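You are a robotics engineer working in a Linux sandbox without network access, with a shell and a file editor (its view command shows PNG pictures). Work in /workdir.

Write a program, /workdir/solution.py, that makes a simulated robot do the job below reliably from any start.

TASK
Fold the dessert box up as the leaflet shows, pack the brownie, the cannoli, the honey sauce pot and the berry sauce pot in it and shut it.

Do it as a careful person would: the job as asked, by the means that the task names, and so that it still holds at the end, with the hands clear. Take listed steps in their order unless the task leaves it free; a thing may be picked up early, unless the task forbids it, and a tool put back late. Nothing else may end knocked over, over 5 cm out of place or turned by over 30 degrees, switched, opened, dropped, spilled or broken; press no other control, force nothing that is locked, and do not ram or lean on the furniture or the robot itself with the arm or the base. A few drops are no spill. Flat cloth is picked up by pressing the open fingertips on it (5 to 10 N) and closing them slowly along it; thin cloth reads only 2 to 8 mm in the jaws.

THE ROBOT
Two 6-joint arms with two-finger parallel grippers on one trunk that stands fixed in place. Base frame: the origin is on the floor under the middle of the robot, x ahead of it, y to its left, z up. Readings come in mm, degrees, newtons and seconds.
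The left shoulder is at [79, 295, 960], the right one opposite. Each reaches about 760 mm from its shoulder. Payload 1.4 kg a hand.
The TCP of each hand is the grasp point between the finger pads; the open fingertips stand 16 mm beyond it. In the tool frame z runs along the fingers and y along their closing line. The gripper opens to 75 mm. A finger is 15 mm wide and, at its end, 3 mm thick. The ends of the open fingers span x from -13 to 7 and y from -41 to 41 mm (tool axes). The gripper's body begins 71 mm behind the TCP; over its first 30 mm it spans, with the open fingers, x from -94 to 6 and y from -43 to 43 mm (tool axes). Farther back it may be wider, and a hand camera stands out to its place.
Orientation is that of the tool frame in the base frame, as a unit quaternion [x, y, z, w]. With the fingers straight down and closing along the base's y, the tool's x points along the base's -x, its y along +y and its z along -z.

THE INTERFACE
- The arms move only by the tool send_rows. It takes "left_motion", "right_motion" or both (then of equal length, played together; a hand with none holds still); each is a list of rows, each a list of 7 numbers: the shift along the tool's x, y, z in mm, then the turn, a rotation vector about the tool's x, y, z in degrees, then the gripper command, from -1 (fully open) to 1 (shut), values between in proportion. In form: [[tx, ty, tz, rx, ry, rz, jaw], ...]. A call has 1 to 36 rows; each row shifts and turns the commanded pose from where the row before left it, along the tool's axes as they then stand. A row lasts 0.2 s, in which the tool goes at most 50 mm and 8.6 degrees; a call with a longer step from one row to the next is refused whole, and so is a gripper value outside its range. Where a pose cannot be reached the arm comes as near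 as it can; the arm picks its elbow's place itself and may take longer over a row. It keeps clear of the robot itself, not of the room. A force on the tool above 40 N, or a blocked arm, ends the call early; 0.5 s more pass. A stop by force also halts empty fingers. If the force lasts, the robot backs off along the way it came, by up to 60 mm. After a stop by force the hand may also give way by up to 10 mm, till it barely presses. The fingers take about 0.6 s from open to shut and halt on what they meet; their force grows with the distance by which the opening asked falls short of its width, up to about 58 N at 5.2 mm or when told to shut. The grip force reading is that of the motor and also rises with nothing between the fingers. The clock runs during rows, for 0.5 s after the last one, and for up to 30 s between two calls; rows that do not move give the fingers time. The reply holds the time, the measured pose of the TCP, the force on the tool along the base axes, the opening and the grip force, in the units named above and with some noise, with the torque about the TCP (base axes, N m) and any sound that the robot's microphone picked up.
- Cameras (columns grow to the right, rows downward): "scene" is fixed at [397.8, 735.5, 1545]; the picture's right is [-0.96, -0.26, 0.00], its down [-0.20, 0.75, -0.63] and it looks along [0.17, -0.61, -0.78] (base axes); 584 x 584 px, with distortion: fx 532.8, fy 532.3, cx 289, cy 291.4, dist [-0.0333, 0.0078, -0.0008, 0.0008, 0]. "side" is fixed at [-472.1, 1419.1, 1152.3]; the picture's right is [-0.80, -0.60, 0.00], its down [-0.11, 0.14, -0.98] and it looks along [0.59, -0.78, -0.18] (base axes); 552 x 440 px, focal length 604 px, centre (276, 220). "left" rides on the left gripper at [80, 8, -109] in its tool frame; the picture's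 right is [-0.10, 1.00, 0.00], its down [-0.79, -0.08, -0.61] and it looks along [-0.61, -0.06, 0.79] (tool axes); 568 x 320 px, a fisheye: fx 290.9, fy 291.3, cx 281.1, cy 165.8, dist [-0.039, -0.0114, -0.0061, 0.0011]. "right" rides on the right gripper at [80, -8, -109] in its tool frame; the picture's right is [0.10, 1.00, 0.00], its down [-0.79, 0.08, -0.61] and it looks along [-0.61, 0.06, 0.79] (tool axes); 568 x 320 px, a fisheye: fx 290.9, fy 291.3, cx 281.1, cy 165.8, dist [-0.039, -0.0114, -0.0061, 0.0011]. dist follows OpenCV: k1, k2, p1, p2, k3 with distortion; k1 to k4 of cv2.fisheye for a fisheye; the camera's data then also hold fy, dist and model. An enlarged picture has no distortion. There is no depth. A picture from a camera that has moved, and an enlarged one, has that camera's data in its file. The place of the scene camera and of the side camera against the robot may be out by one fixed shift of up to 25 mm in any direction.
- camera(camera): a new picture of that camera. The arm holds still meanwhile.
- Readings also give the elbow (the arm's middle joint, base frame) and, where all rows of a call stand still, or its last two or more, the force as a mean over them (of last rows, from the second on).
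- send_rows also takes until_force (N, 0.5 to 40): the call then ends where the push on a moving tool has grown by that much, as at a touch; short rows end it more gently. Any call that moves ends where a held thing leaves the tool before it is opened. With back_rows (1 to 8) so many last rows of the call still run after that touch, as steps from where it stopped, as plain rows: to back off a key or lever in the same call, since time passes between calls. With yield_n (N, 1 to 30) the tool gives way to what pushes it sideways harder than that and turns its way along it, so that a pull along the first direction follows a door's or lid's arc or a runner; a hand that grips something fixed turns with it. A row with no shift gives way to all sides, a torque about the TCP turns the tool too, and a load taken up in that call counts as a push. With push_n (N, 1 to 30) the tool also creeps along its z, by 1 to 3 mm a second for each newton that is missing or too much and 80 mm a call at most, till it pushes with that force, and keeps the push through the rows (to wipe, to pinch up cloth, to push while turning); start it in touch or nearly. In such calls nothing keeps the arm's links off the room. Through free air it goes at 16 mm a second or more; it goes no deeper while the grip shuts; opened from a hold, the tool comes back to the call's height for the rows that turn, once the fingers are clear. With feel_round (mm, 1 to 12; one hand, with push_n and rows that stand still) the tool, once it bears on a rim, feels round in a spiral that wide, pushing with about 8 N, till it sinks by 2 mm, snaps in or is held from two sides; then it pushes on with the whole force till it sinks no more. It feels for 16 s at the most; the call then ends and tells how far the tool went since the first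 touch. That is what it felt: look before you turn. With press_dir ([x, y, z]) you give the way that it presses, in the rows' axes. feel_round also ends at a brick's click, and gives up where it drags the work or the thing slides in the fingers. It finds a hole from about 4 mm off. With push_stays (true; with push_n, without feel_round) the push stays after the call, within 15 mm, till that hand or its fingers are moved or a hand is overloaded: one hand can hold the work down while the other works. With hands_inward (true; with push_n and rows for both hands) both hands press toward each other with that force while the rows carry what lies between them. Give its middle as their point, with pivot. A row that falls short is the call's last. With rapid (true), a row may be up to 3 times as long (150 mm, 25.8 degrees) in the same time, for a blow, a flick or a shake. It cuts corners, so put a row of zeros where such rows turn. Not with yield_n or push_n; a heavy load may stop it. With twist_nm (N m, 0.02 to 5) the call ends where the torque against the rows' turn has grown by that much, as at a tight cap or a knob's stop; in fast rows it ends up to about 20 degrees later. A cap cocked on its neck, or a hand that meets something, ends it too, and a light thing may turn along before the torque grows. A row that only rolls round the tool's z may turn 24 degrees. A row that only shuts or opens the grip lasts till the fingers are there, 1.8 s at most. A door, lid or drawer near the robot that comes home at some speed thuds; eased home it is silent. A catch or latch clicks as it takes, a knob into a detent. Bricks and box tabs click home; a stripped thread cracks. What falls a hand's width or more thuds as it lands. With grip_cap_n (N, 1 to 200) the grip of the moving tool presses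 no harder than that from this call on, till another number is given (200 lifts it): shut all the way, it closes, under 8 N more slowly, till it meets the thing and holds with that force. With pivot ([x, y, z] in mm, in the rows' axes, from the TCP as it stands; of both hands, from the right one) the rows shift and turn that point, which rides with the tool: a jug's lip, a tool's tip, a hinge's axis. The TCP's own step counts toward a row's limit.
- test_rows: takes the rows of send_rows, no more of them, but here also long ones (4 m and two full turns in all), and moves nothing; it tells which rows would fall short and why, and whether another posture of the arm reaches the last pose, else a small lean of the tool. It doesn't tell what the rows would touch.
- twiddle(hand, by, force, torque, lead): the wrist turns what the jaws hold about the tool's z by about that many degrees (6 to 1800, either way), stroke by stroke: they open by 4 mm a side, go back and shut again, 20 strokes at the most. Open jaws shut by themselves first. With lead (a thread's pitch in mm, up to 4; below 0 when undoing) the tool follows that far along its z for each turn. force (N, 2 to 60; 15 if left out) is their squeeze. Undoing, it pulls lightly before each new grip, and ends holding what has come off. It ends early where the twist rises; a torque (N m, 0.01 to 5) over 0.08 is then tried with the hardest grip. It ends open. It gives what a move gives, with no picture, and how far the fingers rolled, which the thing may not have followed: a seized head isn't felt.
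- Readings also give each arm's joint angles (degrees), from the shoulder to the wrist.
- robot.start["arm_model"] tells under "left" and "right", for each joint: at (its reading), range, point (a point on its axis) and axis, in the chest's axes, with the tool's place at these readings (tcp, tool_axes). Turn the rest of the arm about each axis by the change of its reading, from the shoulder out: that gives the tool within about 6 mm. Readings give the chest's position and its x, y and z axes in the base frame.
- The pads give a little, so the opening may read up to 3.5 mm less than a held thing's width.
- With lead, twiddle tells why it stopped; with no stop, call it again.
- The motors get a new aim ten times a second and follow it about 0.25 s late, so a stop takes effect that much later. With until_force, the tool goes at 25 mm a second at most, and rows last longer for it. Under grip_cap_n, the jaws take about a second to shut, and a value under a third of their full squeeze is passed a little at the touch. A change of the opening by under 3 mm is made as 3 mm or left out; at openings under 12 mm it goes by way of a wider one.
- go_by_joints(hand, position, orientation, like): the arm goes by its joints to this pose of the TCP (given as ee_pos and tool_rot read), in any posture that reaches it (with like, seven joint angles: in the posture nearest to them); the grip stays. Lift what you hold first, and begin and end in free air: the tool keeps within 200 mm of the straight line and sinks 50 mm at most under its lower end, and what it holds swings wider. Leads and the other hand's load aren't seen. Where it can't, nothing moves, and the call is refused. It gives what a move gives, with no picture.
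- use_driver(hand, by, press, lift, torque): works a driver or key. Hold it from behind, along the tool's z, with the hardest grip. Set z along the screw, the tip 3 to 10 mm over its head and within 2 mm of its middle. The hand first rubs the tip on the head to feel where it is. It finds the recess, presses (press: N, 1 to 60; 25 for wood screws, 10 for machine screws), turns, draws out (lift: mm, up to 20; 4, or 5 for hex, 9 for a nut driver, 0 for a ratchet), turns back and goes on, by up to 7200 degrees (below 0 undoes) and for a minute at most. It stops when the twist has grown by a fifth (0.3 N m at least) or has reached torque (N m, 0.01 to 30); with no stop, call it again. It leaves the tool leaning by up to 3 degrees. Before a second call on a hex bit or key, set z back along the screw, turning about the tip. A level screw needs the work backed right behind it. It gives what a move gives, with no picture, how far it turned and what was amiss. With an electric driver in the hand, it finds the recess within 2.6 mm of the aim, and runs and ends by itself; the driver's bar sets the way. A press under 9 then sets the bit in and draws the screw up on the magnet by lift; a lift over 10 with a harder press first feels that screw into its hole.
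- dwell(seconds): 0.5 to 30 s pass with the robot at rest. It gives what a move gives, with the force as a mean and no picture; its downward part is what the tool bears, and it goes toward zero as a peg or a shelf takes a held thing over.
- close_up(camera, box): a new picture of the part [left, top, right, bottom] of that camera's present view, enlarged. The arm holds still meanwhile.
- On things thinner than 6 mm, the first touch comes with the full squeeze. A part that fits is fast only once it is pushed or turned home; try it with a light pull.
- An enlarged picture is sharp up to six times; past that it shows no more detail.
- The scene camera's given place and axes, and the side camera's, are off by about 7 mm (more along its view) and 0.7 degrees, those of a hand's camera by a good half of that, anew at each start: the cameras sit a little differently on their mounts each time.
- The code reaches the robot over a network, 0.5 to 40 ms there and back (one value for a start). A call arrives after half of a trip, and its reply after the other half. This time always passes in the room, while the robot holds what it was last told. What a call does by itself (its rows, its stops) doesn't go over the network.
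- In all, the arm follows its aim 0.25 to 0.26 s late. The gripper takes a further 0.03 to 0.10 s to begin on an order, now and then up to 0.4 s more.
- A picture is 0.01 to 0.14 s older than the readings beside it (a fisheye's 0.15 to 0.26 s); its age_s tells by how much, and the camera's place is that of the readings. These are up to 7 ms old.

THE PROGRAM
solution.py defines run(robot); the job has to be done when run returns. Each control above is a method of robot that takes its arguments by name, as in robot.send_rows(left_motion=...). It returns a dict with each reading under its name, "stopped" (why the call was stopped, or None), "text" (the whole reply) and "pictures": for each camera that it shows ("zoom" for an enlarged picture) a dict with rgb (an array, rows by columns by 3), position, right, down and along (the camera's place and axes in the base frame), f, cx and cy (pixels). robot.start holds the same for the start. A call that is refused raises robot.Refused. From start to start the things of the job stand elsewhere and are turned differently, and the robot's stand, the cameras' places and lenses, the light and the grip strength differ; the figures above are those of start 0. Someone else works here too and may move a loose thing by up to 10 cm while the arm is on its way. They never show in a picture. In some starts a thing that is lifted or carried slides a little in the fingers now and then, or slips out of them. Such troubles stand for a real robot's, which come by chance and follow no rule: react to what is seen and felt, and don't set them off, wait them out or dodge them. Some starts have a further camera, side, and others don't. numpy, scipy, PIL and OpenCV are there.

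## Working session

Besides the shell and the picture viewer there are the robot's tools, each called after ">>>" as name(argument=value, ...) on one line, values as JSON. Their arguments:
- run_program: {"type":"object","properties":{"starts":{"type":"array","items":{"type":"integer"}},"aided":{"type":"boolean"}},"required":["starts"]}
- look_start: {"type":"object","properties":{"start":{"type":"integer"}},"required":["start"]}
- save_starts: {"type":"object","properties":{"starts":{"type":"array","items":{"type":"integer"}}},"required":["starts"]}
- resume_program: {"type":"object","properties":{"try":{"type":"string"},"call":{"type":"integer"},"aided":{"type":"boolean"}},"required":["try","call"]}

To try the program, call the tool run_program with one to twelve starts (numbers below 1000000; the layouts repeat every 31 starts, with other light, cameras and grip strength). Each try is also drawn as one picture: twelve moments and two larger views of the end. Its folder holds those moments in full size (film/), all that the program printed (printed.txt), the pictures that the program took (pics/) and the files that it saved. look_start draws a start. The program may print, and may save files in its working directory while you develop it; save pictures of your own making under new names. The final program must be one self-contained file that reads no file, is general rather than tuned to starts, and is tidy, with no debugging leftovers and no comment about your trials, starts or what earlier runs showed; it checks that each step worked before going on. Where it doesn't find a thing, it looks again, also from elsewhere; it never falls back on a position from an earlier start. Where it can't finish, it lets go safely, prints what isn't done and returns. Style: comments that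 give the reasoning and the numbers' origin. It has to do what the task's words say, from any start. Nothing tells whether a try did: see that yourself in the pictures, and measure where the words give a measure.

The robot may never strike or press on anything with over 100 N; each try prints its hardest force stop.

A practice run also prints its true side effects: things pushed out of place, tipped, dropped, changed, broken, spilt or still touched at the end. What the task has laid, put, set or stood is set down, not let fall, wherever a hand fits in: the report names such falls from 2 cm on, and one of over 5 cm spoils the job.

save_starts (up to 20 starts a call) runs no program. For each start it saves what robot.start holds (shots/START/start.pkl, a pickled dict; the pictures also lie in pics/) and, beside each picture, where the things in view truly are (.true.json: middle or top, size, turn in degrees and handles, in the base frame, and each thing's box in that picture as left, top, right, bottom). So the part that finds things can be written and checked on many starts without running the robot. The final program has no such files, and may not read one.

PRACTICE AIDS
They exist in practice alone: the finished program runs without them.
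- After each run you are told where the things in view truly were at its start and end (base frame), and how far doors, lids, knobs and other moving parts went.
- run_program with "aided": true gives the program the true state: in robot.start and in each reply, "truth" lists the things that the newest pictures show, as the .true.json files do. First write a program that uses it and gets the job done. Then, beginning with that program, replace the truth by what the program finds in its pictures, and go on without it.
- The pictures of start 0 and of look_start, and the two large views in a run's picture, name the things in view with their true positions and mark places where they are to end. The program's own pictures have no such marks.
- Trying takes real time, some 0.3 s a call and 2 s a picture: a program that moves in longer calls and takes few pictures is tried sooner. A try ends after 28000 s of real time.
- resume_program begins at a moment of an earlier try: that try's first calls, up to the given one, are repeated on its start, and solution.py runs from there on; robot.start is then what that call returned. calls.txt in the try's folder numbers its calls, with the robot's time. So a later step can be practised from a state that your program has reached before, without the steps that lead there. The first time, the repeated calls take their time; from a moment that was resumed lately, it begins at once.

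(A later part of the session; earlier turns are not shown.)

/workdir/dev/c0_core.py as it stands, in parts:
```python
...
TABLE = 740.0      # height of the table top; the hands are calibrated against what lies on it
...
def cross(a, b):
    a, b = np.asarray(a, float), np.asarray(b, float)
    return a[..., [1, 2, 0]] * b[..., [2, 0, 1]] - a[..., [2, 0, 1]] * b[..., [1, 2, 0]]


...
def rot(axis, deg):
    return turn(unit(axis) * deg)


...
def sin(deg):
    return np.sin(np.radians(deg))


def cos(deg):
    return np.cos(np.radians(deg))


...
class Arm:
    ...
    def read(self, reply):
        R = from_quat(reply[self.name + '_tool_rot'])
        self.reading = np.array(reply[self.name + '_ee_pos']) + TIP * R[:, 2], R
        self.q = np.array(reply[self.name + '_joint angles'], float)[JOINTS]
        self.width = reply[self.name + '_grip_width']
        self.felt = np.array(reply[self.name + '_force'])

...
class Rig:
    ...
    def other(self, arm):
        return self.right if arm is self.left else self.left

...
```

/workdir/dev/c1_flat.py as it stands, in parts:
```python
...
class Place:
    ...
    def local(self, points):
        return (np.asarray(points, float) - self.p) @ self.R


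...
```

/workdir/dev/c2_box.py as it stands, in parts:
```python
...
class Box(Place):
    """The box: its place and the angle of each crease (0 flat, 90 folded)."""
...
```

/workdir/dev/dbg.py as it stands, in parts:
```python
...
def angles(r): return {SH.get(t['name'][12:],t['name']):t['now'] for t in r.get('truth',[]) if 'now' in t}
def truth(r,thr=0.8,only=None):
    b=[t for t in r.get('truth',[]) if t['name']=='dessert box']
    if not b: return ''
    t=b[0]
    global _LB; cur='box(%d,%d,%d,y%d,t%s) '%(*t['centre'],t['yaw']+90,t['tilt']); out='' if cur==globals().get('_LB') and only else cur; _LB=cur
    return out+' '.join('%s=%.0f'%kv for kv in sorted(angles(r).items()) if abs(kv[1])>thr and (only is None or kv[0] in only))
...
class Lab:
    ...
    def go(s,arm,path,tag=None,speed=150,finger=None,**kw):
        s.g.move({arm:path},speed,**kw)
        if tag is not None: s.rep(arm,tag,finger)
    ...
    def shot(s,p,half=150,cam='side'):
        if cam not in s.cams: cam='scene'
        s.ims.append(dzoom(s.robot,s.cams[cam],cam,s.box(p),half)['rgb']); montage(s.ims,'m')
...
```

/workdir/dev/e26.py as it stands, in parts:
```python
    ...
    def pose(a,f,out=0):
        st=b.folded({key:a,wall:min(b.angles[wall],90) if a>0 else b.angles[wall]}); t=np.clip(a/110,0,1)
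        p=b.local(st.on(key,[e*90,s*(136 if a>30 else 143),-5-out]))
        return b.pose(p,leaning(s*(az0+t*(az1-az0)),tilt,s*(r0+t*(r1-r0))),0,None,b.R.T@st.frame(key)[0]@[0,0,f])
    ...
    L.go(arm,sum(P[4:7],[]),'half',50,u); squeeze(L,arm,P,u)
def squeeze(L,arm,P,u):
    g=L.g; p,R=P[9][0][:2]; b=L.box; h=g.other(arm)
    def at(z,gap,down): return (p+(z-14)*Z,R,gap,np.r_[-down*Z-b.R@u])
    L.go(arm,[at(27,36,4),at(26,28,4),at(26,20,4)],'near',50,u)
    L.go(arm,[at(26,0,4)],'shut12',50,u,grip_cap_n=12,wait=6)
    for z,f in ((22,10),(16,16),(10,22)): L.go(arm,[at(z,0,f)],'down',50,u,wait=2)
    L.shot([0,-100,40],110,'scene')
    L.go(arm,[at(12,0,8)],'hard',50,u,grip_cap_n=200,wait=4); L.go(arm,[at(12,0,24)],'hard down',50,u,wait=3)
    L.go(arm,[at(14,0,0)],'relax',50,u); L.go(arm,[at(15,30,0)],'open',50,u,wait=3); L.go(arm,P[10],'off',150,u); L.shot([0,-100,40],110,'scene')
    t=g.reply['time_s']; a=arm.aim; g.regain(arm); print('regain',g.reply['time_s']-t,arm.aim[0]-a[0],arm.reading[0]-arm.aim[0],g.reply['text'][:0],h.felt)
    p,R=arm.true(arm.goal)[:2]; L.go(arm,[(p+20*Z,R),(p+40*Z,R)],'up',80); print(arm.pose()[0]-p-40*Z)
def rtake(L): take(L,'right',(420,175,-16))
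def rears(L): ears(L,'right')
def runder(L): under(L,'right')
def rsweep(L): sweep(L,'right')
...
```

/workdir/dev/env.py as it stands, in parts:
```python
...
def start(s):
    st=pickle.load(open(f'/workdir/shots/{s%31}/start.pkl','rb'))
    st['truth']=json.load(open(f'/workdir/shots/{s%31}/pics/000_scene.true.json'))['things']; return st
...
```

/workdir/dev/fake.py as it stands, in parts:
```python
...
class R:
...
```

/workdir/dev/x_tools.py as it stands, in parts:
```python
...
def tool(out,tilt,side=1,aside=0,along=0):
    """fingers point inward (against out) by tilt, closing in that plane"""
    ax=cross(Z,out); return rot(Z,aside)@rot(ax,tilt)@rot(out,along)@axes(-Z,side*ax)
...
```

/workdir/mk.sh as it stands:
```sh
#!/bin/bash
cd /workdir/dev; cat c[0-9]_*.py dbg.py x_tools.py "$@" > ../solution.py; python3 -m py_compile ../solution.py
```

```bash
cd /workdir; ls runs/050_start21 runs/050_start21/pics | head -40; ls runs | tail -52 | tr '\n' ' '; cat dev/rect.py; cat dev/env.py; cat dev/c1_flat.py
```

```text
runs/050_start21:
calls.txt
film
film.png
log.pkl
m.png
pics
printed.txt
solution.py

runs/050_start21/pics:
162_zoom.json
162_zoom.png
169_zoom.json
169_zoom.png
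007_start25 008_start25 009_start25 009_start56 009_start87 010_start25 011_start19 011_start21 011_start25 012_start14 012_start17 013_start14 014_start14 015_start19 015_start21 015_start25 016_start21 016_start25 017_start21 018_start21 019_start25 020_start21 021_start25 022_start21 023_start21 024_start21 025_start21 026_start21 027_start21 028_start21 029_start21 030_start21 031_start21 032_start21 033_start21 034_start21 035_start21 036_start21 037_start21 038_start21 039_start21 040_start21 041_start21 042_start21 043_start21 044_start21 045_start21 046_start21 047_start21 048_start21 049_start21 050_start21 import sys; sys.path.insert(0,'/workdir/dev')
from base import *
log=pickle.load(open('/workdir/runs/005_start6/log.pkl','rb'))
c=np.array([380,289,742.8]); B=rot([0,0,1],-20)
S=2.5
xs=np.arange(330,-150,-1/S); ys=np.arange(260,-260,-1/S)
X,Y=np.meshgrid(xs,ys,indexing='ij')
P=c+np.stack([X,Y,0*X],-1)@B.T
out=np.zeros(X.shape+(3,),np.uint8)
for z in log[:4]:
    u=project(z,P).astype(np.float32); H,W=z['rgb'].shape[:2]
    m=(u[...,0]>1)&(u[...,0]<W-2)&(u[...,1]>1)&(u[...,1]<H-2)
    im=cv2.remap(z['rgb'],u[...,0],u[...,1],cv2.INTER_CUBIC); out[m]=im[m]
cv2.imwrite('/workdir/pics/rect.png',out[:,:,::-1])
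import sys,pickle,json
import numpy as np
np.set_printoptions(precision=1,suppress=True,linewidth=200)
exec(open('/workdir/dev/c0_core.py').read()); exec(open('/workdir/dev/c1_flat.py').read()); exec(open('/workdir/dev/c2_box.py').read()); exec(open('/workdir/dev/c3_plan.py').read())
def start(s):
    st=pickle.load(open(f'/workdir/shots/{s%31}/start.pkl','rb'))
    st['truth']=json.load(open(f'/workdir/shots/{s%31}/pics/000_scene.true.json'))['things']; return st
_st=start(21); LA,RA=Arm('left',_st),Arm('right',_st)
def scan(arm,fn,xs=(340,380,420),ys=(50,180,310),yaws=range(-30,91,15)):
    """joint room (deg) for box poses; fn(box)->list of alternative paths"""
    print('yaw      ',*['%3d'%a for a in yaws])
    for x in xs:
        for y in ys:
            row=[]
            for a in yaws:
                best=None
                for path in fn(Box(x,y,a)):
                    st=follow(arm,path)
                    if st:
                        sw=Sweep(arm,st); v=min(sw.room,sw.to_room()+10); best=v if best is None else max(best,v)
                row.append('  .' if best is None else '%3d'%best)
            print('%3d %4d '%(x,y),*row)


# ---------------------------------------------------------------- the flat blank

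# Box frame: origin on the table under the middle of the floor, x towards the lid, y to the left.
# Left half of the cut outline in mm, measured in enlarged pictures; only the stretches with
# bare table beside them.
RIM = [[(-129.5, 11), (-129.5, 101)], [(-127.7, 103), (-126.5, 135.6), (-112.4, 160.8), (-70.3, 160.8)],
       [(-61.4, 171.3), (-59.4, 239.4), (-47.5, 239.4)], [(-18.8, 239.4), (18.8, 239.4)],
       [(47.5, 239.4), (59.4, 239.4), (61.4, 171.3)],
       [(70.3, 160.8), (112.4, 160.8), (126.5, 135.6), (127.7, 107)],
       [(139.6, 111.9), (151.5, 125.7), (168.3, 138.6), (185.1, 148), (226.7, 148), (249, 94)],
       [(256.4, 88.1), (292, 88.1)], [(314.8, 65.3), (314.8, 0)]]


def rim_points(step=6):
    """Points along the outline on the card's upper face, and the outward direction at each."""
    points, normals = [], []
    for line in RIM:
        for a, b in zip(np.array(line[:-1]), np.array(line[1:])):
            n, t = max(1, int(np.linalg.norm(b - a) / step)), unit(b - a)
            for i in range(n):
                x, y = a + (b - a) * (i + 0.5) / n
                points += [(x, y, CARD), (x, -y, CARD)]
                normals += [(-t[1], t[0], 0), (-t[1], -t[0], 0)]
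    return np.array(points), np.array(normals)


class Place:
    """Where the box stands on the table."""

    def __init__(self, x, y, yaw):
        self.xya = np.array([x, y, yaw], float)
        self.p, self.R = np.array([x, y, TABLE]), rot(Z, yaw)

    def __call__(self, points):
        return np.asarray(points, float) @ self.R.T + self.p

    def local(self, points):
        return (np.asarray(points, float) - self.p) @ self.R


def find_rim(view, points, normals, reach):
    """Look across each model point for the step from pale card to the bluer table."""
    pixels = view.project(points)
    along = view.project(points + cross(normals, Z)) - pixels
    across = along[:, ::-1] * [-1, 1] / np.linalg.norm(along, axis=1)[:, None]
    across *= np.sign((across * (view.project(points + normals) - pixels)).sum(1))[:, None]
    s = np.arange(-reach - 2, reach + 2.01, 0.5)
    colour = view.colours(pixels[:, None] + across[:, None] * s[:, None])
    inner, outer = colour[:, :-8], colour[:, 8:]
    tint = lambda c: np.log((c[..., 2] + 5) / (c[..., 0] + 5))
    step = (colour[:, 2:-6, 0] - colour[:, 6:-2, 0]) * (
        (inner.min(-1) > 70) & (tint(inner) < 0.2) & (tint(outer) > np.maximum(tint(inner) + 0.12, 0.05)))
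    i, k = np.arange(len(points)), np.clip(step.argmax(1), 1, step.shape[1] - 2)
    a, b, c = step[i, k - 1], step[i, k], step[i, k + 1]
    fine = np.where((a > 0) & (c > 0), 0.25 * (a - c) / (a - 2 * b + c - 1e-6), 0)
    found = pixels + across * (s[4:-4][k] + np.clip(fine, -0.5, 0.5))[:, None]
    return found, across, (b > 15) & view.inside(pixels, 4)


def fit_camera(view, box, reaches=(25, 16, 8, 4, 3), doubt=(10, 4)):
    """Move the camera till the blank's outline lies on the picture; keeps the points that agree."""
    points, normals = rim_points()
    points, normals = box(points), normals @ box.R.T
    p0, R0, x = view.p, view.R, np.zeros(6)
    for reach in reaches:
        found, across, ok = find_rim(view, points, normals, reach)

        def misses(x):
            pixels = view.project(points[ok], (p0 + x[:3], turn(x[3:]) @ R0))
            return np.r_[((pixels - found[ok]) * across[ok]).sum(1), x / np.repeat(doubt, 3)]
        fit = least_squares(misses, x, loss='cauchy', f_scale=max(0.5, reach / 5))
        x = fit.x
        view.p, view.R = p0 + x[:3], turn(x[3:]) @ R0
    seen = ok.sum()
    ok[ok] = np.abs(fit.fun[:-6]) < 1
    view.rim = points[ok], found[ok], across[ok]
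    return ok.sum() > max(40, 0.8 * seen)


def calibrate(arm, views):
    """Find the arm's errors from its pictures of the blank."""
    def misses(errors):
        out = [errors / ERRORS]
        for view in views:
            points, found, across = view.rim
            miss = ((view.project(points, camera_place(view, errors)) - found) * across).sum(1)
            out.append(miss * np.sqrt(12 / len(miss)))     # play in the joints: a picture is worth 12 points
        return np.concatenate(out)
    fit = least_squares(misses, arm.errors, x_scale=ERRORS)
    arm.errors = fit.x
    return np.sqrt((fit.fun[len(ERRORS):] ** 2).sum() / 12 / len(views))


def parked(arm):
    """A pose out of the other arm's way and out of the view of the box."""
    side = np.sign(arm.points[0, 1])
    return np.array([270, side * 430, TABLE + 200]), rot(Z, side * 20) @ DOWN


def survey(rig, arm, box, count=6):
    """Look at the blank in postures as unlike as can be, and calibrate the arm by these pictures."""
    rng = np.random.default_rng(0)
    heading = np.degrees(np.arctan2(*(box.p - arm.points[0])[1::-1]))
    options = []
    for _ in range(150):
        R = rot(Z, heading) @ turn([rng.uniform(-30, 30), rng.uniform(-40, 15), 0]) @ rot(Z, rng.uniform(-85, 85)) @ DOWN
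        sight = R @ [-0.61, 0, 0.79]     # the hand camera's line of sight
        camera = box([rng.uniform(-40, 80), rng.uniform(-100, 100), 0]) - sight * rng.uniform(260, 330)
        p = camera - R @ [80, 0, -109 - TIP]
        if p[2] < TABLE + 90 or camera[2] < TABLE + 130 or not 230 < p[0] < box.p[0] + 120 or sight[2] > -0.55:
            continue
        q = arm.solve(p, R, arm.goal)
        if q is not None and arm.room(q) > 8:
            options.append(q)
    chosen = [min(options, key=lambda q: np.abs(q - arm.goal).max())]
    while len(chosen) < count:
        chosen.append(max(options, key=lambda q: min(np.linalg.norm((q - c) * [1, 1, 1, 1, 1, 0.6]) for c in chosen)))
    views = []
    while chosen:
        q = chosen.pop(int(np.argmin([np.abs(q - arm.goal).max() for q in chosen])))
        rig.swing(arm, [q], wait=2)
        view = rig.look(arm)
        if fit_camera(view, box, (25, 16, 8, 4, 3) if len(views) < 2 else (10, 5, 3)):
            views.append(view)
            miss = calibrate(arm, views)
    print(arm.name, len(views), round(miss, 2), arm.errors)
    rig.swing(arm, [arm.solve(*parked(arm), arm.goal)])
    arm.views = views
```

View /workdir/runs/050_start21/m.png

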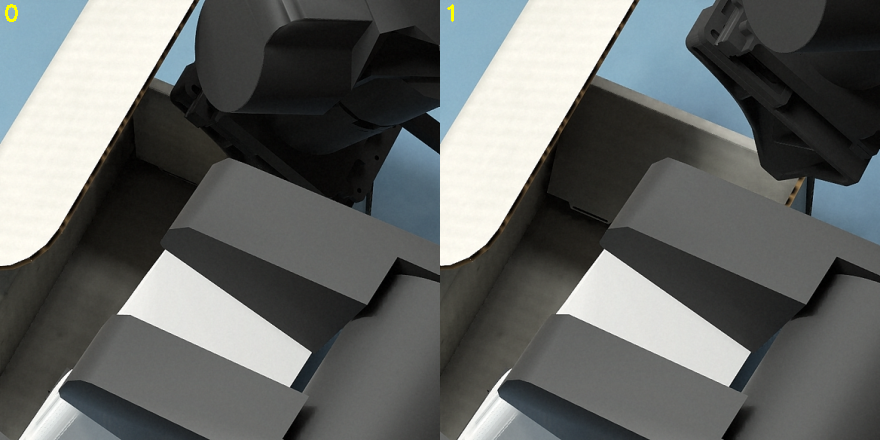

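```bash
cd /workdir; ls runs | head -8; ls runs/005_start6/pics runs/004*/pics runs/006*/pics | head -60; ls pics | head -50
```

```text
003_start15
004_start15
005_start6
006_start19
007_start19
007_start25
008_start25
009_start25
runs/004_start15/pics:
000_left.json
000_left.png
000_right.json
000_right.png
000_scene.json
000_scene.png
000_side.json
000_side.png
001_zoom.json
001_zoom.png
002_zoom.json
002_zoom.png
003_zoom.json
003_zoom.png
004_zoom.json
004_zoom.png
005_zoom.json
005_zoom.png
006_zoom.json
006_zoom.png
007_zoom.json
007_zoom.png
008_zoom.json
008_zoom.png
009_zoom.json
009_zoom.png

runs/005_start6/pics:
000_left.json
000_left.png
000_right.json
000_right.png
000_scene.json
000_scene.png
000_side.json
000_side.png
002_zoom.json
002_zoom.png
003_zoom.json
003_zoom.png
004_zoom.json
004_zoom.png
005_zoom.json
005_zoom.png
028_zoom.json
028_zoom.png
032_zoom.json
032_zoom.png
035_zoom.json
035_zoom.png
039_zoom.json
039_zoom.png

runs/006_start19/pics:
000_left.json
000_left.png
000_right.json
000_right.png
000_scene.json
grid0.png
grid1.png
rect.png
top.png
```

View /workdir/pics/rect.png

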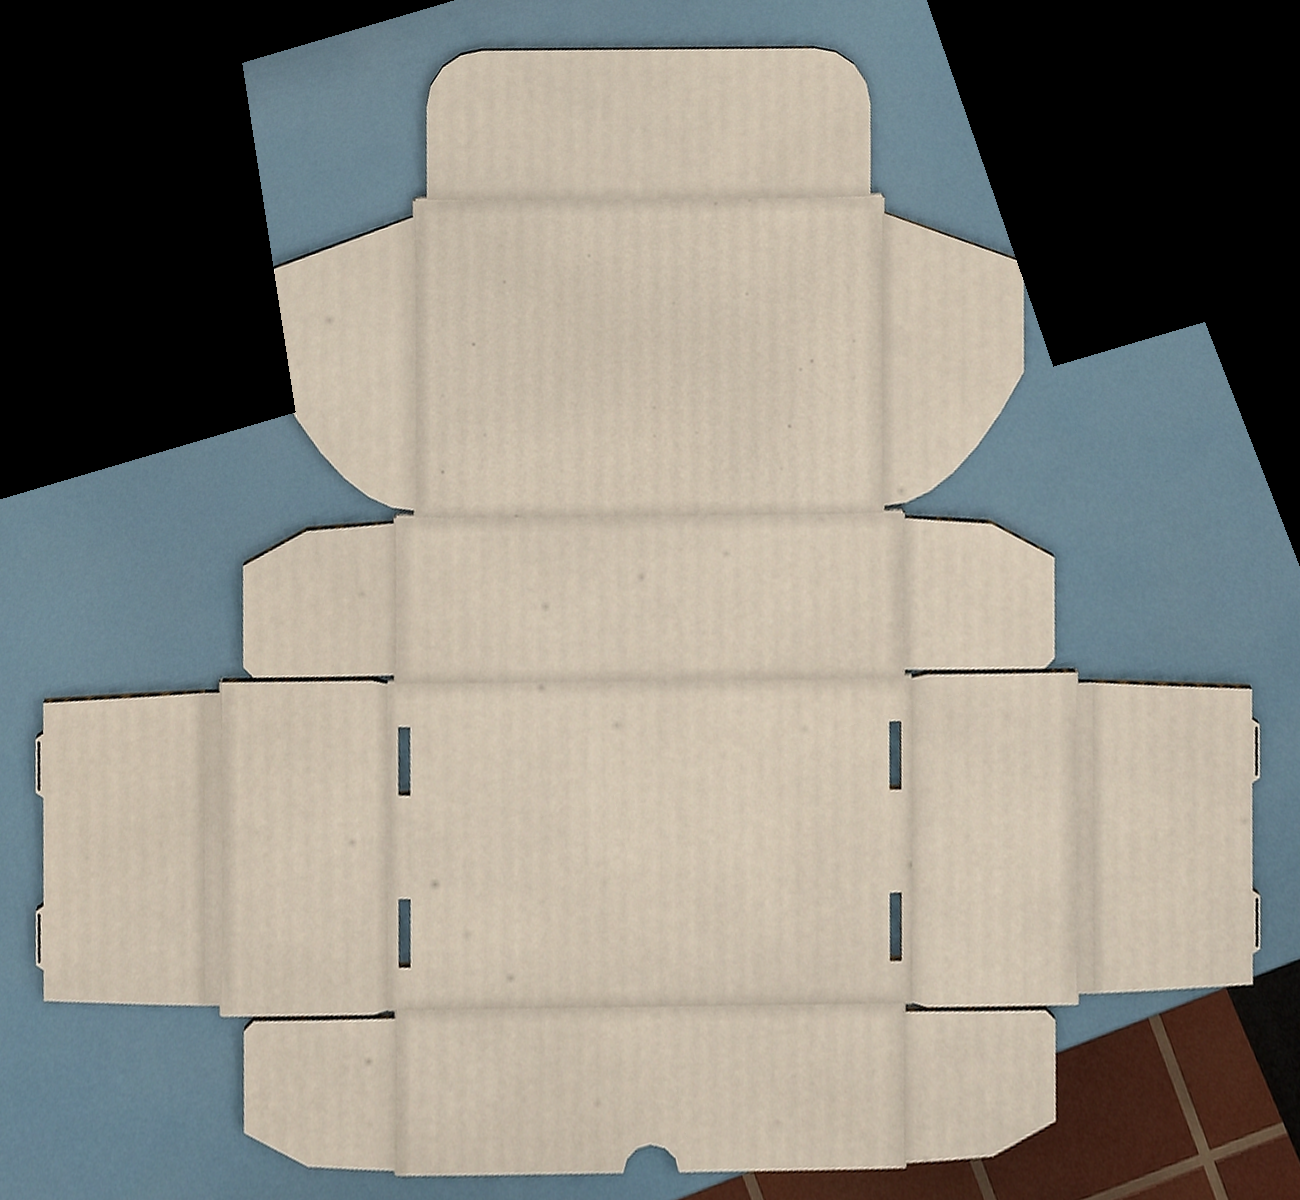

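```bash
cd /workdir; python3 - <<'E'
exec(open('/workdir/dev/env.py').read())
import collections
D=collections.defaultdict(list)
for s in range(31):
    T=start(s)['truth']; b=T[0]; assert b['name']=='dessert box'
    B=Box(b['centre'][0],b['centre'][1],b['yaw']+90)
    for t in T:
        if 'pivot' in t:
            D[t['name'][12:].replace('left ','').replace('right ','')].append(np.abs(B.local(t['pivot'])))
np.set_printoptions(precision=2)
for k,v in D.items(): print(k,len(v),np.mean(v,0),np.std(v,0))
E
python3 - <<'E'
s=open('/workdir/dev/e26.py').read()
i=s.index('def squeeze'); j=s.index('def rtake')
new='''def squeeze(L,arm,P,u):
    g=L.g; p,R=P[9][0][:2]; b=L.box; h=g.other(arm); U=b.R@u; ax=cross(Z,U)
    def at(z,gap,down,tilt=0,out=-1):
        c=p+(40-14)*Z; W=rot(ax,tilt); return (c+W@((z-40)*Z),W@R,gap,np.r_[-down*Z+out*U])
    def rep(tag):
        A=angles(g.reply); O,T,I=[A.get('r'+k,0) for k in 'OTI']; q=O+T+I
        print('     ',tag,'O%.1f T%.1f I%.1f tab y%.1f z%.1f'%(O,T,I,103+65*cos(O)+7*cos(O+T)+66*cos(q),1.4+65*sin(O)+7*sin(O+T)+66*sin(q)),'tilt',round(np.degrees(np.arcsin(-arm.pose()[1][:,2]@U)),1),'z',round(arm.pose()[0][2]-TABLE),'w',arm.width,'grip',g.reply[arm.name+'_grasp_force'],g.clicks)
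    L.go(arm,[at(25,36,4),at(22,28,3),at(20,20,2)],None,50,u); rep('near')
    for tilt,cap,down in ((-5,25,3),(-10,35,5),(-16,200,8)):
        L.go(arm,[at(20,0,2,tilt)],None,50,u,grip_cap_n=cap,wait=6); rep('shut %d'%tilt)
        L.go(arm,[at(20,0,down+8,tilt)],None,50,u,wait=3); rep('down')
        if g.clicks: break
    L.go(arm,[at(20,0,0)],None,50,u); L.go(arm,[at(21,30,0)],None,50,u,wait=3); rep('open'); L.go(arm,P[10],'off',150,u); L.shot([0,-100,40],110,'scene')
'''
open('/workdir/dev/e27.py','w').write(s[:i]+new+s[j:])
E
./mk.sh e27.py; python3 dev/fake.py 21 v 2>&1 | grep -v '^[0-9]' | tail -14
```

```text
front wall 31 [64.15  0.45  1.  ] [0.41 0.35 0.  ]
front ear 60 [97.25 99.87  1.  ] [0.69 0.73 0.  ]
outer wall 58 [  0.6  103.25   1.  ] [0.35 0.41 0.  ]
wall top 46 [  0.81 168.33   1.  ] [0.46 0.36 0.  ]
back wall 29 [63.91  0.4   1.  ] [0.4  0.31 0.  ]
inner wall 31 [  0.88 175.18   1.  ] [0.47 0.38 0.  ]
back ear 28 [97.32 99.83  1.  ] [0.58 0.59 0.  ]
lid wing 8 [189.81  92.15   1.  ] [0.63 0.99 0.  ]
lid 3 [128.93   1.01   1.  ] [0.66 0.43 0.  ]
(-1, -45, -30)
pick 14.811526434771448 20 [102.  19.  21.  17.]
(-1, 35, 30)
      near O0.0 T0.0 I0.0 tab y241.0 z1.4 tilt -1.2 z 4 w 20.0 grip 0.0 0
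      shut -5 O0.0 T0.0 I0.0 tab y241.0 z1.4 tilt -6.7 z 12 w 0.0 grip 0.0 0
      down O0.0 T0.0 I0.0 tab y241.0 z1.4 tilt -6.7 z 12 w 0.0 grip 0.0 0
      shut -10 O0.0 T0.0 I0.0 tab y241.0 z1.4 tilt -10.8 z 12 w 0.0 grip 0.0 0
      down O0.0 T0.0 I0.0 tab y241.0 z1.4 tilt -10.8 z 12 w 0.0 grip 0.0 0
  FAKE arms near right 11 call 72
      shut -16 O0.0 T0.0 I0.0 tab y241.0 z1.4 tilt -15.6 z 13 w 0.0 grip 0.0 0
  FAKE arms near right 11 call 73
      down O0.0 T0.0 I0.0 tab y241.0 z1.4 tilt -15.6 z 13 w 0.0 grip 0.0 0
      open O0.0 T0.0 I0.0 tab y241.0 z1.4 tilt -0.7 z 27 w 30.0 grip 0.0 0
fake ok 21 151 s 76 calls
```

>>> resume_program(try="046_start21", call=115, aided=true)

```text
start 21: the program ran to its end; ended at 262 s after 17 calls; force stops 0; side effects: dessert box front is still touched; picture: runs/051_start21/film.png
truly, at the start (base frame, mm): dessert box middle [386.0, 152.0, 741.0], turned -87.0 degrees; brownie middle [471.0, -182.0, 762.0], turned -103.0 degrees; dessert box inside top [390.0, 152.0, 743.0], turned -87.0 degrees; cannoli middle [546.0, -178.0, 763.0], turned -91.0 degrees; honey sauce pot middle [399.0, -141.0, 762.0], turned -95.0 degrees; berry sauce pot middle [329.0, -190.0, 762.0], turned -95.0 degrees; dessert box front wall middle [290.0, 147.0, 741.0], turned to 0.0 degrees (shut 90.0, open 0.0); dessert box right front ear middle [297.0, 19.0, 741.0], turned to -0.0 degrees (shut 90.0, open 0.0); dessert box right outer wall middle [392.0, 16.0, 741.0], turned to 0.0 degrees (shut 90.0, open 0.0); dessert box left front ear middle [284.0, 276.0, 741.0], turned to -0.0 degrees (shut 90.0, open 0.0); dessert box left outer wall middle [379.0, 288.0, 741.0], turned to 0.0 degrees (shut 90.0,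 open 0.0); dessert box right wall top middle [394.0, -20.0, 741.0], turned to 0.0 degrees (shut 90.0, open 0.0); dessert box back wall middle [482.0, 157.0, 741.0], turned to -0.0 degrees (shut 90.0, open 0.0); dessert box left wall top middle [378.0, 324.0, 741.0], turned to 0.0 degrees (shut 90.0, open 0.0); dessert box right inner wall middle [396.0, -55.0, 741.0], turned to 0.0 degrees (shut 90.0, open 0.0); dessert box right back ear middle [487.0, 28.0, 741.0], turned to 0.0 degrees (shut 90.0, open 0.0)
truly, at the end (base frame, mm): dessert box middle [422.0, 132.0, 741.0], turned -86.0 degrees; brownie middle [471.0, -182.0, 762.0], turned -103.0 degrees; dessert box inside top [426.0, 132.0, 743.0], turned -86.0 degrees; cannoli middle [546.0, -179.0, 763.0], turned -91.0 degrees; honey sauce pot middle [399.0, -141.0, 762.0], turned -95.0 degrees; berry sauce pot middle [329.0, -191.0, 762.0], turned -95.0 degrees; dessert box front wall middle [359.0, 127.0, 774.0], turned to 91.4 degrees (shut 90.0, open 0.0); dessert box right wall top middle [429.0, 29.0, 808.0], turned to 62.8 degrees (shut 90.0, open 0.0); dessert box left front ear middle [350.0, 256.0, 773.0], turned to 0.1 degrees (shut 90.0, open 0.0); dessert box right front ear middle [395.0, 29.0, 772.0], turned to 89.5 degrees (shut 90.0, open 0.0); dessert box right inner wall middle [427.0, 55.0, 788.0], turned to 72.6 degrees (shut 90.0, open 0.0); dessert box right outer wall middle [429.0, 27.0, 774.0], turned to 87.4 degrees (shut 90.0, open 0.0); dessert box left outer wall middle [412.0, 268.0, 742.0], turned to 0.7 degrees (shut 90.0, open 0.0); dessert box right back ear middle [464.0, 34.0, 772.0], turned to 89.5 degrees (shut 90.0, open 0.0); dessert box right lid wing middle [492.0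, 20.0, 870.0], turned to -1.1 degrees (shut 90.0, open 0.0); dessert box back wall middle [485.0, 136.0, 774.0], turned to 91.1 degrees (shut 90.0, open 0.0)
truly, parts that move: dessert box front wall turns from 90 (shut) to 0 (open) degrees: 0 at the start, 0 to 92.2 on the way, 91.4 at the end; dessert box right front ear turns from 90 (shut) to 0 (open) degrees: -0 at the start, -0 to 89.9 on the way, 89.5 at the end; dessert box right outer wall turns from 90 (shut) to 0 (open) degrees: 0 at the start, 0 to 90.4 on the way, 87.4 at the end; dessert box left front ear turns from 90 (shut) to 0 (open) degrees: -0 at the start, -0.6 to 0.6 on the way, 0.1 at the end; dessert box left outer wall turns from 90 (shut) to 0 (open) degrees: 0 at the start, 0 to 2.2 on the way, 0.7 at the end; dessert box right wall top turns from 90 (shut) to 0 (open) degrees: 0 at the start, 0 to 81.5 on the way, 62.8 at the end; dessert box back wall turns from 90 (shut) to 0 (open) degrees: -0 at the start, -0 to 92 on the way, 91.1 at the end; dessert box left wall top turns from 90 (shut) to 0 (open) degrees: 0 at the start, 0 to 0.3 on the way, 0.3 at the end
pick 15.081374355064572 20 [97. 27. 24. 17.]
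(-1, 35, 30)
238 behind r [ -14. -144.  100.] F [ 2. -1.  3.] w 75.0 box(418,129,741,y5,t0) B=92 F=92 rI=9 rO=45 rT=50 rbe=88 rfe=88 rw=-1
240   push [-16. -65.  79.] w75 e [ -8.  -5. -10.] f [-0.  1. -2.] B=92 F=92 rI=12 rO=78 rT=74 rbe=89 rfe=89 rw=-1
241   push [-13. -51.  65.] w71 e [-4. -1. -4.] f [ 0.  0. -2.] B=92 F=92 rI=17 rO=81 rT=82 rbe=89 rfe=89 rw=-1
243 half r [  -4. -107.   27.] F [ 1. -4.  8.] w 44.4 B=91 F=91 rI=73 rO=87 rT=69 rbe=90 rfe=90 rw=-1
      near O89.2 T72.1 I97.6 tab y84.6 z3.9 tilt -0.4 z 12 w 19.2 grip 1.3 0
      shut -5 O90.1 T68.6 I111.5 tab y96.6 z2.9 tilt -4.0 z 12 w 9.4 grip 33.4 0
      down O90.1 T68.4 I111.6 tab y96.5 z3.0 tilt -3.9 z 13 w 9.4 grip 33.7 0
      shut -10 O90.3 T68.0 I112.0 tab y96.5 z3.0 tilt -6.6 z 14 w 10.9 grip 35.9 0
      down O90.3 T67.6 I112.3 tab y96.4 z3.0 tilt -6.6 z 14 w 11.5 grip 34.6 0
      shut -16 O90.4 T67.2 I112.8 tab y96.5 z3.1 tilt -9.6 z 20 w 12.4 grip 56.2 0
      down O90.4 T67.2 I112.7 tab y96.4 z3.1 tilt -10.0 z 13 w 14.8 grip 56.6 0
      open O89.2 T62.9 I99.9 tab y77.3 z6.9 tilt 0.3 z 19 w 30.4 grip 0.8 0
261 off r [ -54. -107.   95.] F [4. 4. 0.] w 34.4 box(422,132,741,y4,t0) B=91 F=91 rI=75 rO=88 rT=63 rbe=90 rfe=90 rw=-1
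## rroll: call 132 t 261.7 box(422,132,741,y4,t0) B=91 F=91 rI=73 rO=87 rT=63 rbe=90 rfe=90 rw=-1
```

```bash
cd /workdir
python3 - <<'E'
s=open('/workdir/dev/e26.py').read()
i=s.index('def squeeze'); j=s.index('def rtake')
new='''def squeeze(L,arm,P,u):
    g=L.g; b=L.box; h=g.other(arm); U=b.R@u; s=u[1]
    def at(z,gap,down,tilt=0,out=-1,along=46,x=18,jaw=None):
        R=rot(Y,-along)@tool(u,tilt,-1); p,R,gap,f=b.pose([x,s*(104-gap/2),z],R,gap,None,[0,s*out,-down],jaw)
        return p,R,gap,np.r_[f[:3],cross(R@[6,0,-87],f[:3])*(down>6)]
    def rep(tag):
        A=angles(g.reply); O,T,I=[A.get('r'+k,0) for k in 'OTI']; q=O+T+I; p,R=arm.pose()
        print('     ',tag,'O%.1f T%.1f I%.1f tab y%.1f z%.1f'%(O,T,I,103+65*cos(O)+7*cos(O+T)+66*cos(q),1.4+65*sin(O)+7*sin(O+T)+66*sin(q)),'tilt',round(np.degrees(np.arcsin(-R[:,2]@U)),1),'along',round(np.degrees(np.arccos(-R[2,2])),1),'tip',b.local(p),'palm',b.local(p+R@[6,0,-87]),'w',arm.width,'F',arm.felt,g.clicks)
    rep('half'); L.go(arm,[at(30,42,4,out=-4,along=41,x=5),at(25,36,4,out=-4)],None,50,u); rep('near')
    L.go(arm,[at(16,30,4,out=-3),at(13,26,8,out=-3)],None,50,u,wait=2); rep('touch')
    L.go(arm,[at(13,24,20,out=-3)],None,50,u,wait=2); rep('press'); L.shot([0,-100,50],130,'side')
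    L.go(arm,[at(13,8,20,-3,jaw=0)],None,50,u,grip_cap_n=30,wait=6); rep('shut')
    if not g.clicks: L.go(arm,[at(13,8,30,-3,jaw=0)],None,50,u,wait=4); rep('harder')
    if not g.clicks: L.go(arm,[at(13,8,30,-8,jaw=0)],None,50,u,grip_cap_n=200,wait=4); rep('hardest')
    L.go(arm,[at(15,8,0,jaw=0)],None,50,u); L.go(arm,[at(20,8,0,jaw=30)],None,50,u,wait=3); rep('open'); L.go(arm,[at(95,8,0,jaw=34,x=-40)],'off',150,u); L.shot([0,-100,40],110,'scene')
'''
open('/workdir/dev/e28.py','w').write(s[:i]+new+s[j:])
E
./mk.sh e28.py; python3 dev/fake.py 21 v 2>&1 | grep -v '^[0-9]' | tail -11
```

```text
pick 14.811526434771448 20 [102.  19.  21.  17.]
(-1, 35, 30)
      half O0.0 T0.0 I0.0 tab y241.0 z1.4 tilt -3.7 along 34.9 tip [ -9.  -94.1  13.2] palm [-63.4 -88.6  81.2] w 44.0 F [ 0.2  0.5 -1.1] 0
      near O0.0 T0.0 I0.0 tab y241.0 z1.4 tilt -1.7 along 45.6 tip [ 15.8 -96.7  10. ] palm [-50.5 -94.4  66.5] w 36.0 F [ 0.2  0.5 -1.1] 0
      touch O0.0 T0.0 I0.0 tab y241.0 z1.4 tilt -0.1 along 44.5 tip [ 12.4 -97.1  -3.7] palm [-52.9 -97.1  54.1] w 26.0 F [ 0.2  0.5 -1.1] 0
      press O0.0 T0.0 I0.0 tab y241.0 z1.4 tilt -0.1 along 44.5 tip [ 12.4 -98.1  -3.7] palm [-52.9 -98.1  54.1] w 24.0 F [ 0.2  0.5 -1.1] 0
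      shut O0.0 T0.0 I0.0 tab y241.0 z1.4 tilt -4.5 along 45.5 tip [  15.1 -102.4    3.4] palm [-50.8 -95.7  60.1] w 0.0 F [ 0.2  0.5 -1.1] 0
      harder O0.0 T0.0 I0.0 tab y241.0 z1.4 tilt -4.5 along 45.5 tip [  15.1 -102.4    3.4] palm [-50.8 -95.7  60.1] w 0.0 F [ 0.2  0.5 -1.1] 0
      hardest O0.0 T0.0 I0.0 tab y241.0 z1.4 tilt -9.4 along 46.3 tip [  15.1 -102.5    3.9] palm [-50.3 -88.3  59.7] w 0.0 F [ 0.2  0.5 -1.1] 0
      open O0.0 T0.0 I0.0 tab y241.0 z1.4 tilt 0.3 along 45.1 tip [  14.  -104.3   25. ] palm [ -51.8 -104.9   82.2] w 30.0 F [ 0.2  0.5 -1.1] 0
fake ok 21 148 s 75 calls
```

>>> resume_program(try="046_start21", call=115, aided=true)

```text
start 21: the program crashed; ended at 254 s after 13 calls; force stops 0; side effects: dessert box front is still touched; dessert box right side is still touched; dessert box right inner is still touched; dessert box left front ear is still touched; dessert box right roll is still touched; picture: runs/052_start21/film.png
truly, at the start (base frame, mm): dessert box middle [386.0, 152.0, 741.0], turned -87.0 degrees; brownie middle [471.0, -182.0, 762.0], turned -103.0 degrees; dessert box inside top [390.0, 152.0, 743.0], turned -87.0 degrees; cannoli middle [546.0, -178.0, 763.0], turned -91.0 degrees; honey sauce pot middle [399.0, -141.0, 762.0], turned -95.0 degrees; berry sauce pot middle [329.0, -190.0, 762.0], turned -95.0 degrees; dessert box front wall middle [290.0, 147.0, 741.0], turned to 0.0 degrees (shut 90.0, open 0.0); dessert box right front ear middle [297.0, 19.0, 741.0], turned to -0.0 degrees (shut 90.0, open 0.0); dessert box right outer wall middle [392.0, 16.0, 741.0], turned to 0.0 degrees (shut 90.0, open 0.0); dessert box left front ear middle [284.0, 276.0, 741.0], turned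 to -0.0 degrees (shut 90.0, open 0.0); dessert box left outer wall middle [379.0, 288.0, 741.0], turned to 0.0 degrees (shut 90.0, open 0.0); dessert box right wall top middle [394.0, -20.0, 741.0], turned to 0.0 degrees (shut 90.0, open 0.0); dessert box back wall middle [482.0, 157.0, 741.0], turned to -0.0 degrees (shut 90.0, open 0.0); dessert box left wall top middle [378.0, 324.0, 741.0], turned to 0.0 degrees (shut 90.0, open 0.0); dessert box right inner wall middle [396.0, -55.0, 741.0], turned to 0.0 degrees (shut 90.0, open 0.0); dessert box right back ear middle [487.0, 28.0, 741.0], turned to 0.0 degrees (shut 90.0, open 0.0)
truly, at the end (base frame, mm): dessert box middle [419.0, 129.0, 741.0], turned -85.0 degrees; brownie middle [471.0, -182.0, 762.0], turned -103.0 degrees; dessert box inside top [423.0, 130.0, 743.0], turned -85.0 degrees; cannoli middle [546.0, -179.0, 763.0], turned -91.0 degrees; honey sauce pot middle [399.0, -141.0, 762.0], turned -95.0 degrees; berry sauce pot middle [329.0, -191.0, 762.0], turned -95.0 degrees; dessert box right inner wall middle [427.0, 39.0, 777.0], turned to 95.8 degrees (shut 90.0, open 0.0); dessert box right outer wall middle [428.0, 27.0, 774.0], turned to 90.4 degrees (shut 90.0, open 0.0); dessert box right front ear middle [394.0, 27.0, 772.0], turned to 90.3 degrees (shut 90.0, open 0.0); dessert box right back ear middle [463.0, 33.0, 772.0], turned to 90.0 degrees (shut 90.0, open 0.0); dessert box right wall top middle [428.0, 30.0, 807.0], turned to 74.4 degrees (shut 90.0, open 0.0); dessert box front wall middle [356.0, 124.0, 774.0], turned to 91.2 degrees (shut 90.0, open 0.0); dessert box left front ear middle [345.0, 252.0, 773.0], turned to 0.2 degrees (shut 90.0, open 0.0); dessert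 box back wall middle [483.0, 135.0, 774.0], turned to 91.2 degrees (shut 90.0, open 0.0); dessert box left outer wall middle [408.0, 265.0, 742.0], turned to 0.1 degrees (shut 90.0, open 0.0); dessert box right lid wing middle [490.0, 19.0, 870.0], turned to -1.2 degrees (shut 90.0, open 0.0)
truly, parts that move: dessert box front wall turns from 90 (shut) to 0 (open) degrees: 0 at the start, 0 to 92.2 on the way, 91.2 at the end; dessert box right front ear turns from 90 (shut) to 0 (open) degrees: -0 at the start, -0 to 90.3 on the way, 90.3 at the end; dessert box right outer wall turns from 90 (shut) to 0 (open) degrees: 0 at the start, 0 to 90.4 on the way, 90.4 at the end; dessert box left front ear turns from 90 (shut) to 0 (open) degrees: -0 at the start, -0.6 to 0.6 on the way, 0.2 at the end; dessert box left outer wall turns from 90 (shut) to 0 (open) degrees: 0 at the start, 0 to 0.1 on the way, 0.1 at the end; dessert box right wall top turns from 90 (shut) to 0 (open) degrees: 0 at the start, 0 to 81.2 on the way, 74.4 at the end; dessert box back wall turns from 90 (shut) to 0 (open) degrees: -0 at the start, -0 to 92 on the way, 91.2 at the end; dessert box left wall top turns from 90 (shut) to 0 (open) degrees: 0 at the start, 0 to 0.3 on the way, 0.3 at the end
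pick 15.081374355064572 20 [97. 27. 24. 17.]
(-1, 35, 30)
238 behind r [ -14. -144.  100.] F [ 2. -1.  3.] w 75.0 box(418,129,741,y5,t0) B=92 F=92 rI=9 rO=45 rT=50 rbe=88 rfe=88 rw=-1
239   push [-17. -66.  78.] w75 e [ -9.  -6. -11.] f [-0.  1. -2.] B=92 F=92 rI=12 rO=78 rT=74 rbe=89 rfe=89 rw=-1
241   push [-14. -52.  64.] w71 e [-5. -2. -5.] f [ 1.  0. -2.] B=92 F=92 rI=17 rO=82 rT=81 rbe=89 rfe=89 rw=-1
243 half r [  -3. -107.   29.] F [ 1. -4.  8.] w 44.3 B=91 F=91 rI=63 rO=87 rT=77 rbe=90 rfe=90 rw=-1
      half O87.0 T76.9 I62.7 tab y54.3 z20.3 tilt -1.9 along 35.9 tip [ -2.6 -84.7  28.4] palm [-58.4 -81.8  95.3] w 44.3 F [ 1.5 -4.1  7.9] 0
      near O88.3 T77.7 I77.4 tab y68.6 z9.1 tilt 0.3 along 42.2 tip [  3.8 -88.6  11.5] palm [-59.  -89.2  71.9] w 35.8 F [ 0.1 -1.9  5.3] 0
  !! 246.2 stopped in row 4 (right hand): the held thing left the tool; the commanded pose is now the measured one
      touch O88.8 T76.1 I88.3 tab y78.5 z5.0 tilt -0.2 along 43.8 tip [  7.  -92.1  10.5] palm [-57.5 -91.9  69.1] w 25.9 F [-6.7 -5.9 14.9] 0
  !! 248.7 stopped in row 3 (right hand): the held thing left the tool; the commanded pose is now the measured one
      press O89.0 T75.8 I90.8 tab y81.0 z4.3 tilt -0.2 along 43.9 tip [  7.  -92.4   7.3] palm [-57.6 -92.3  65.8] w 23.4 F [-4.  -3.5 29.1] 0
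      shut O90.4 T75.2 I94.5 tab y84.4 z3.1 tilt -1.7 along 44.0 tip [  8.1 -93.3   8.7] palm [-56.6 -90.8  67.2] w 19.0 F [-7.1 -8.2 26.9] 0
  !! 253.6 stopped in row 5 (right hand): the arm was blocked; the commanded pose is now the measured one
stop
```

```bash
cd /workdir; python3 - <<'E'
s=open('/workdir/dev/e28.py').read()
i=s.index("    rep('half')"); j=s.index('def rtake')
new='''    rep('half'); L.go(arm,[at(32,42,3,out=-4,along=41,x=10),at(28,36,2,out=-4,along=48,x=28)],None,50,u); rep('near')
    A=lambda *a,**k: at(*a,along=48,x=28,**k)
    L.go(arm,[A(22,26,1,out=-3),A(18,16,1,out=-2),A(17,8,1,-3,jaw=0)],None,50,u,grip_cap_n=30,wait=4); rep('shut')
    L.go(arm,[A(15,8,20,-3,jaw=0)],None,50,u,wait=2); rep('press'); L.shot([0,-100,50],130,'side')
    for cap in (15,8,3):
        if not g.clicks: L.go(arm,[A(15,8,20,-3,jaw=0)],None,50,u,grip_cap_n=cap,wait=4); rep('cap%d'%cap)
    if not g.clicks: L.go(arm,[A(15,8,20,-3,jaw=14)],None,50,u,wait=4); rep('loose')
    if not g.clicks: L.go(arm,[A(15,8,12,-8,jaw=0)],None,50,u,grip_cap_n=200,wait=4); rep('hardest')
    L.go(arm,[A(17,8,0,jaw=0)],None,50,u); L.go(arm,[A(22,8,0,jaw=30)],None,50,u,wait=3); rep('open'); L.go(arm,[at(95,8,0,jaw=34,x=-40)],'off',150,u); L.shot([0,-100,40],110,'scene')
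'''
open('/workdir/dev/e28.py','w').write(s[:i]+new+s[j:])
E
./mk.sh e28.py; python3 dev/fake.py 21 v 2>&1 | grep -v '^[0-9]' | tail -3
```

```text
      hardest O0.0 T0.0 I0.0 tab y241.0 z1.4 tilt -9.4 along 48.2 tip [  25.1 -102.4    5.6] palm [-42.3 -88.2  59.2] w 0.0 F [ 0.2  0.5 -1.1] 0
      open O0.0 T0.0 I0.0 tab y241.0 z1.4 tilt 0.3 along 47.1 tip [  24.2 -104.2   27. ] palm [ -43.6 -104.8   81.8] w 30.0 F [ 0.2  0.5 -1.1] 0
fake ok 21 151 s 77 calls
```

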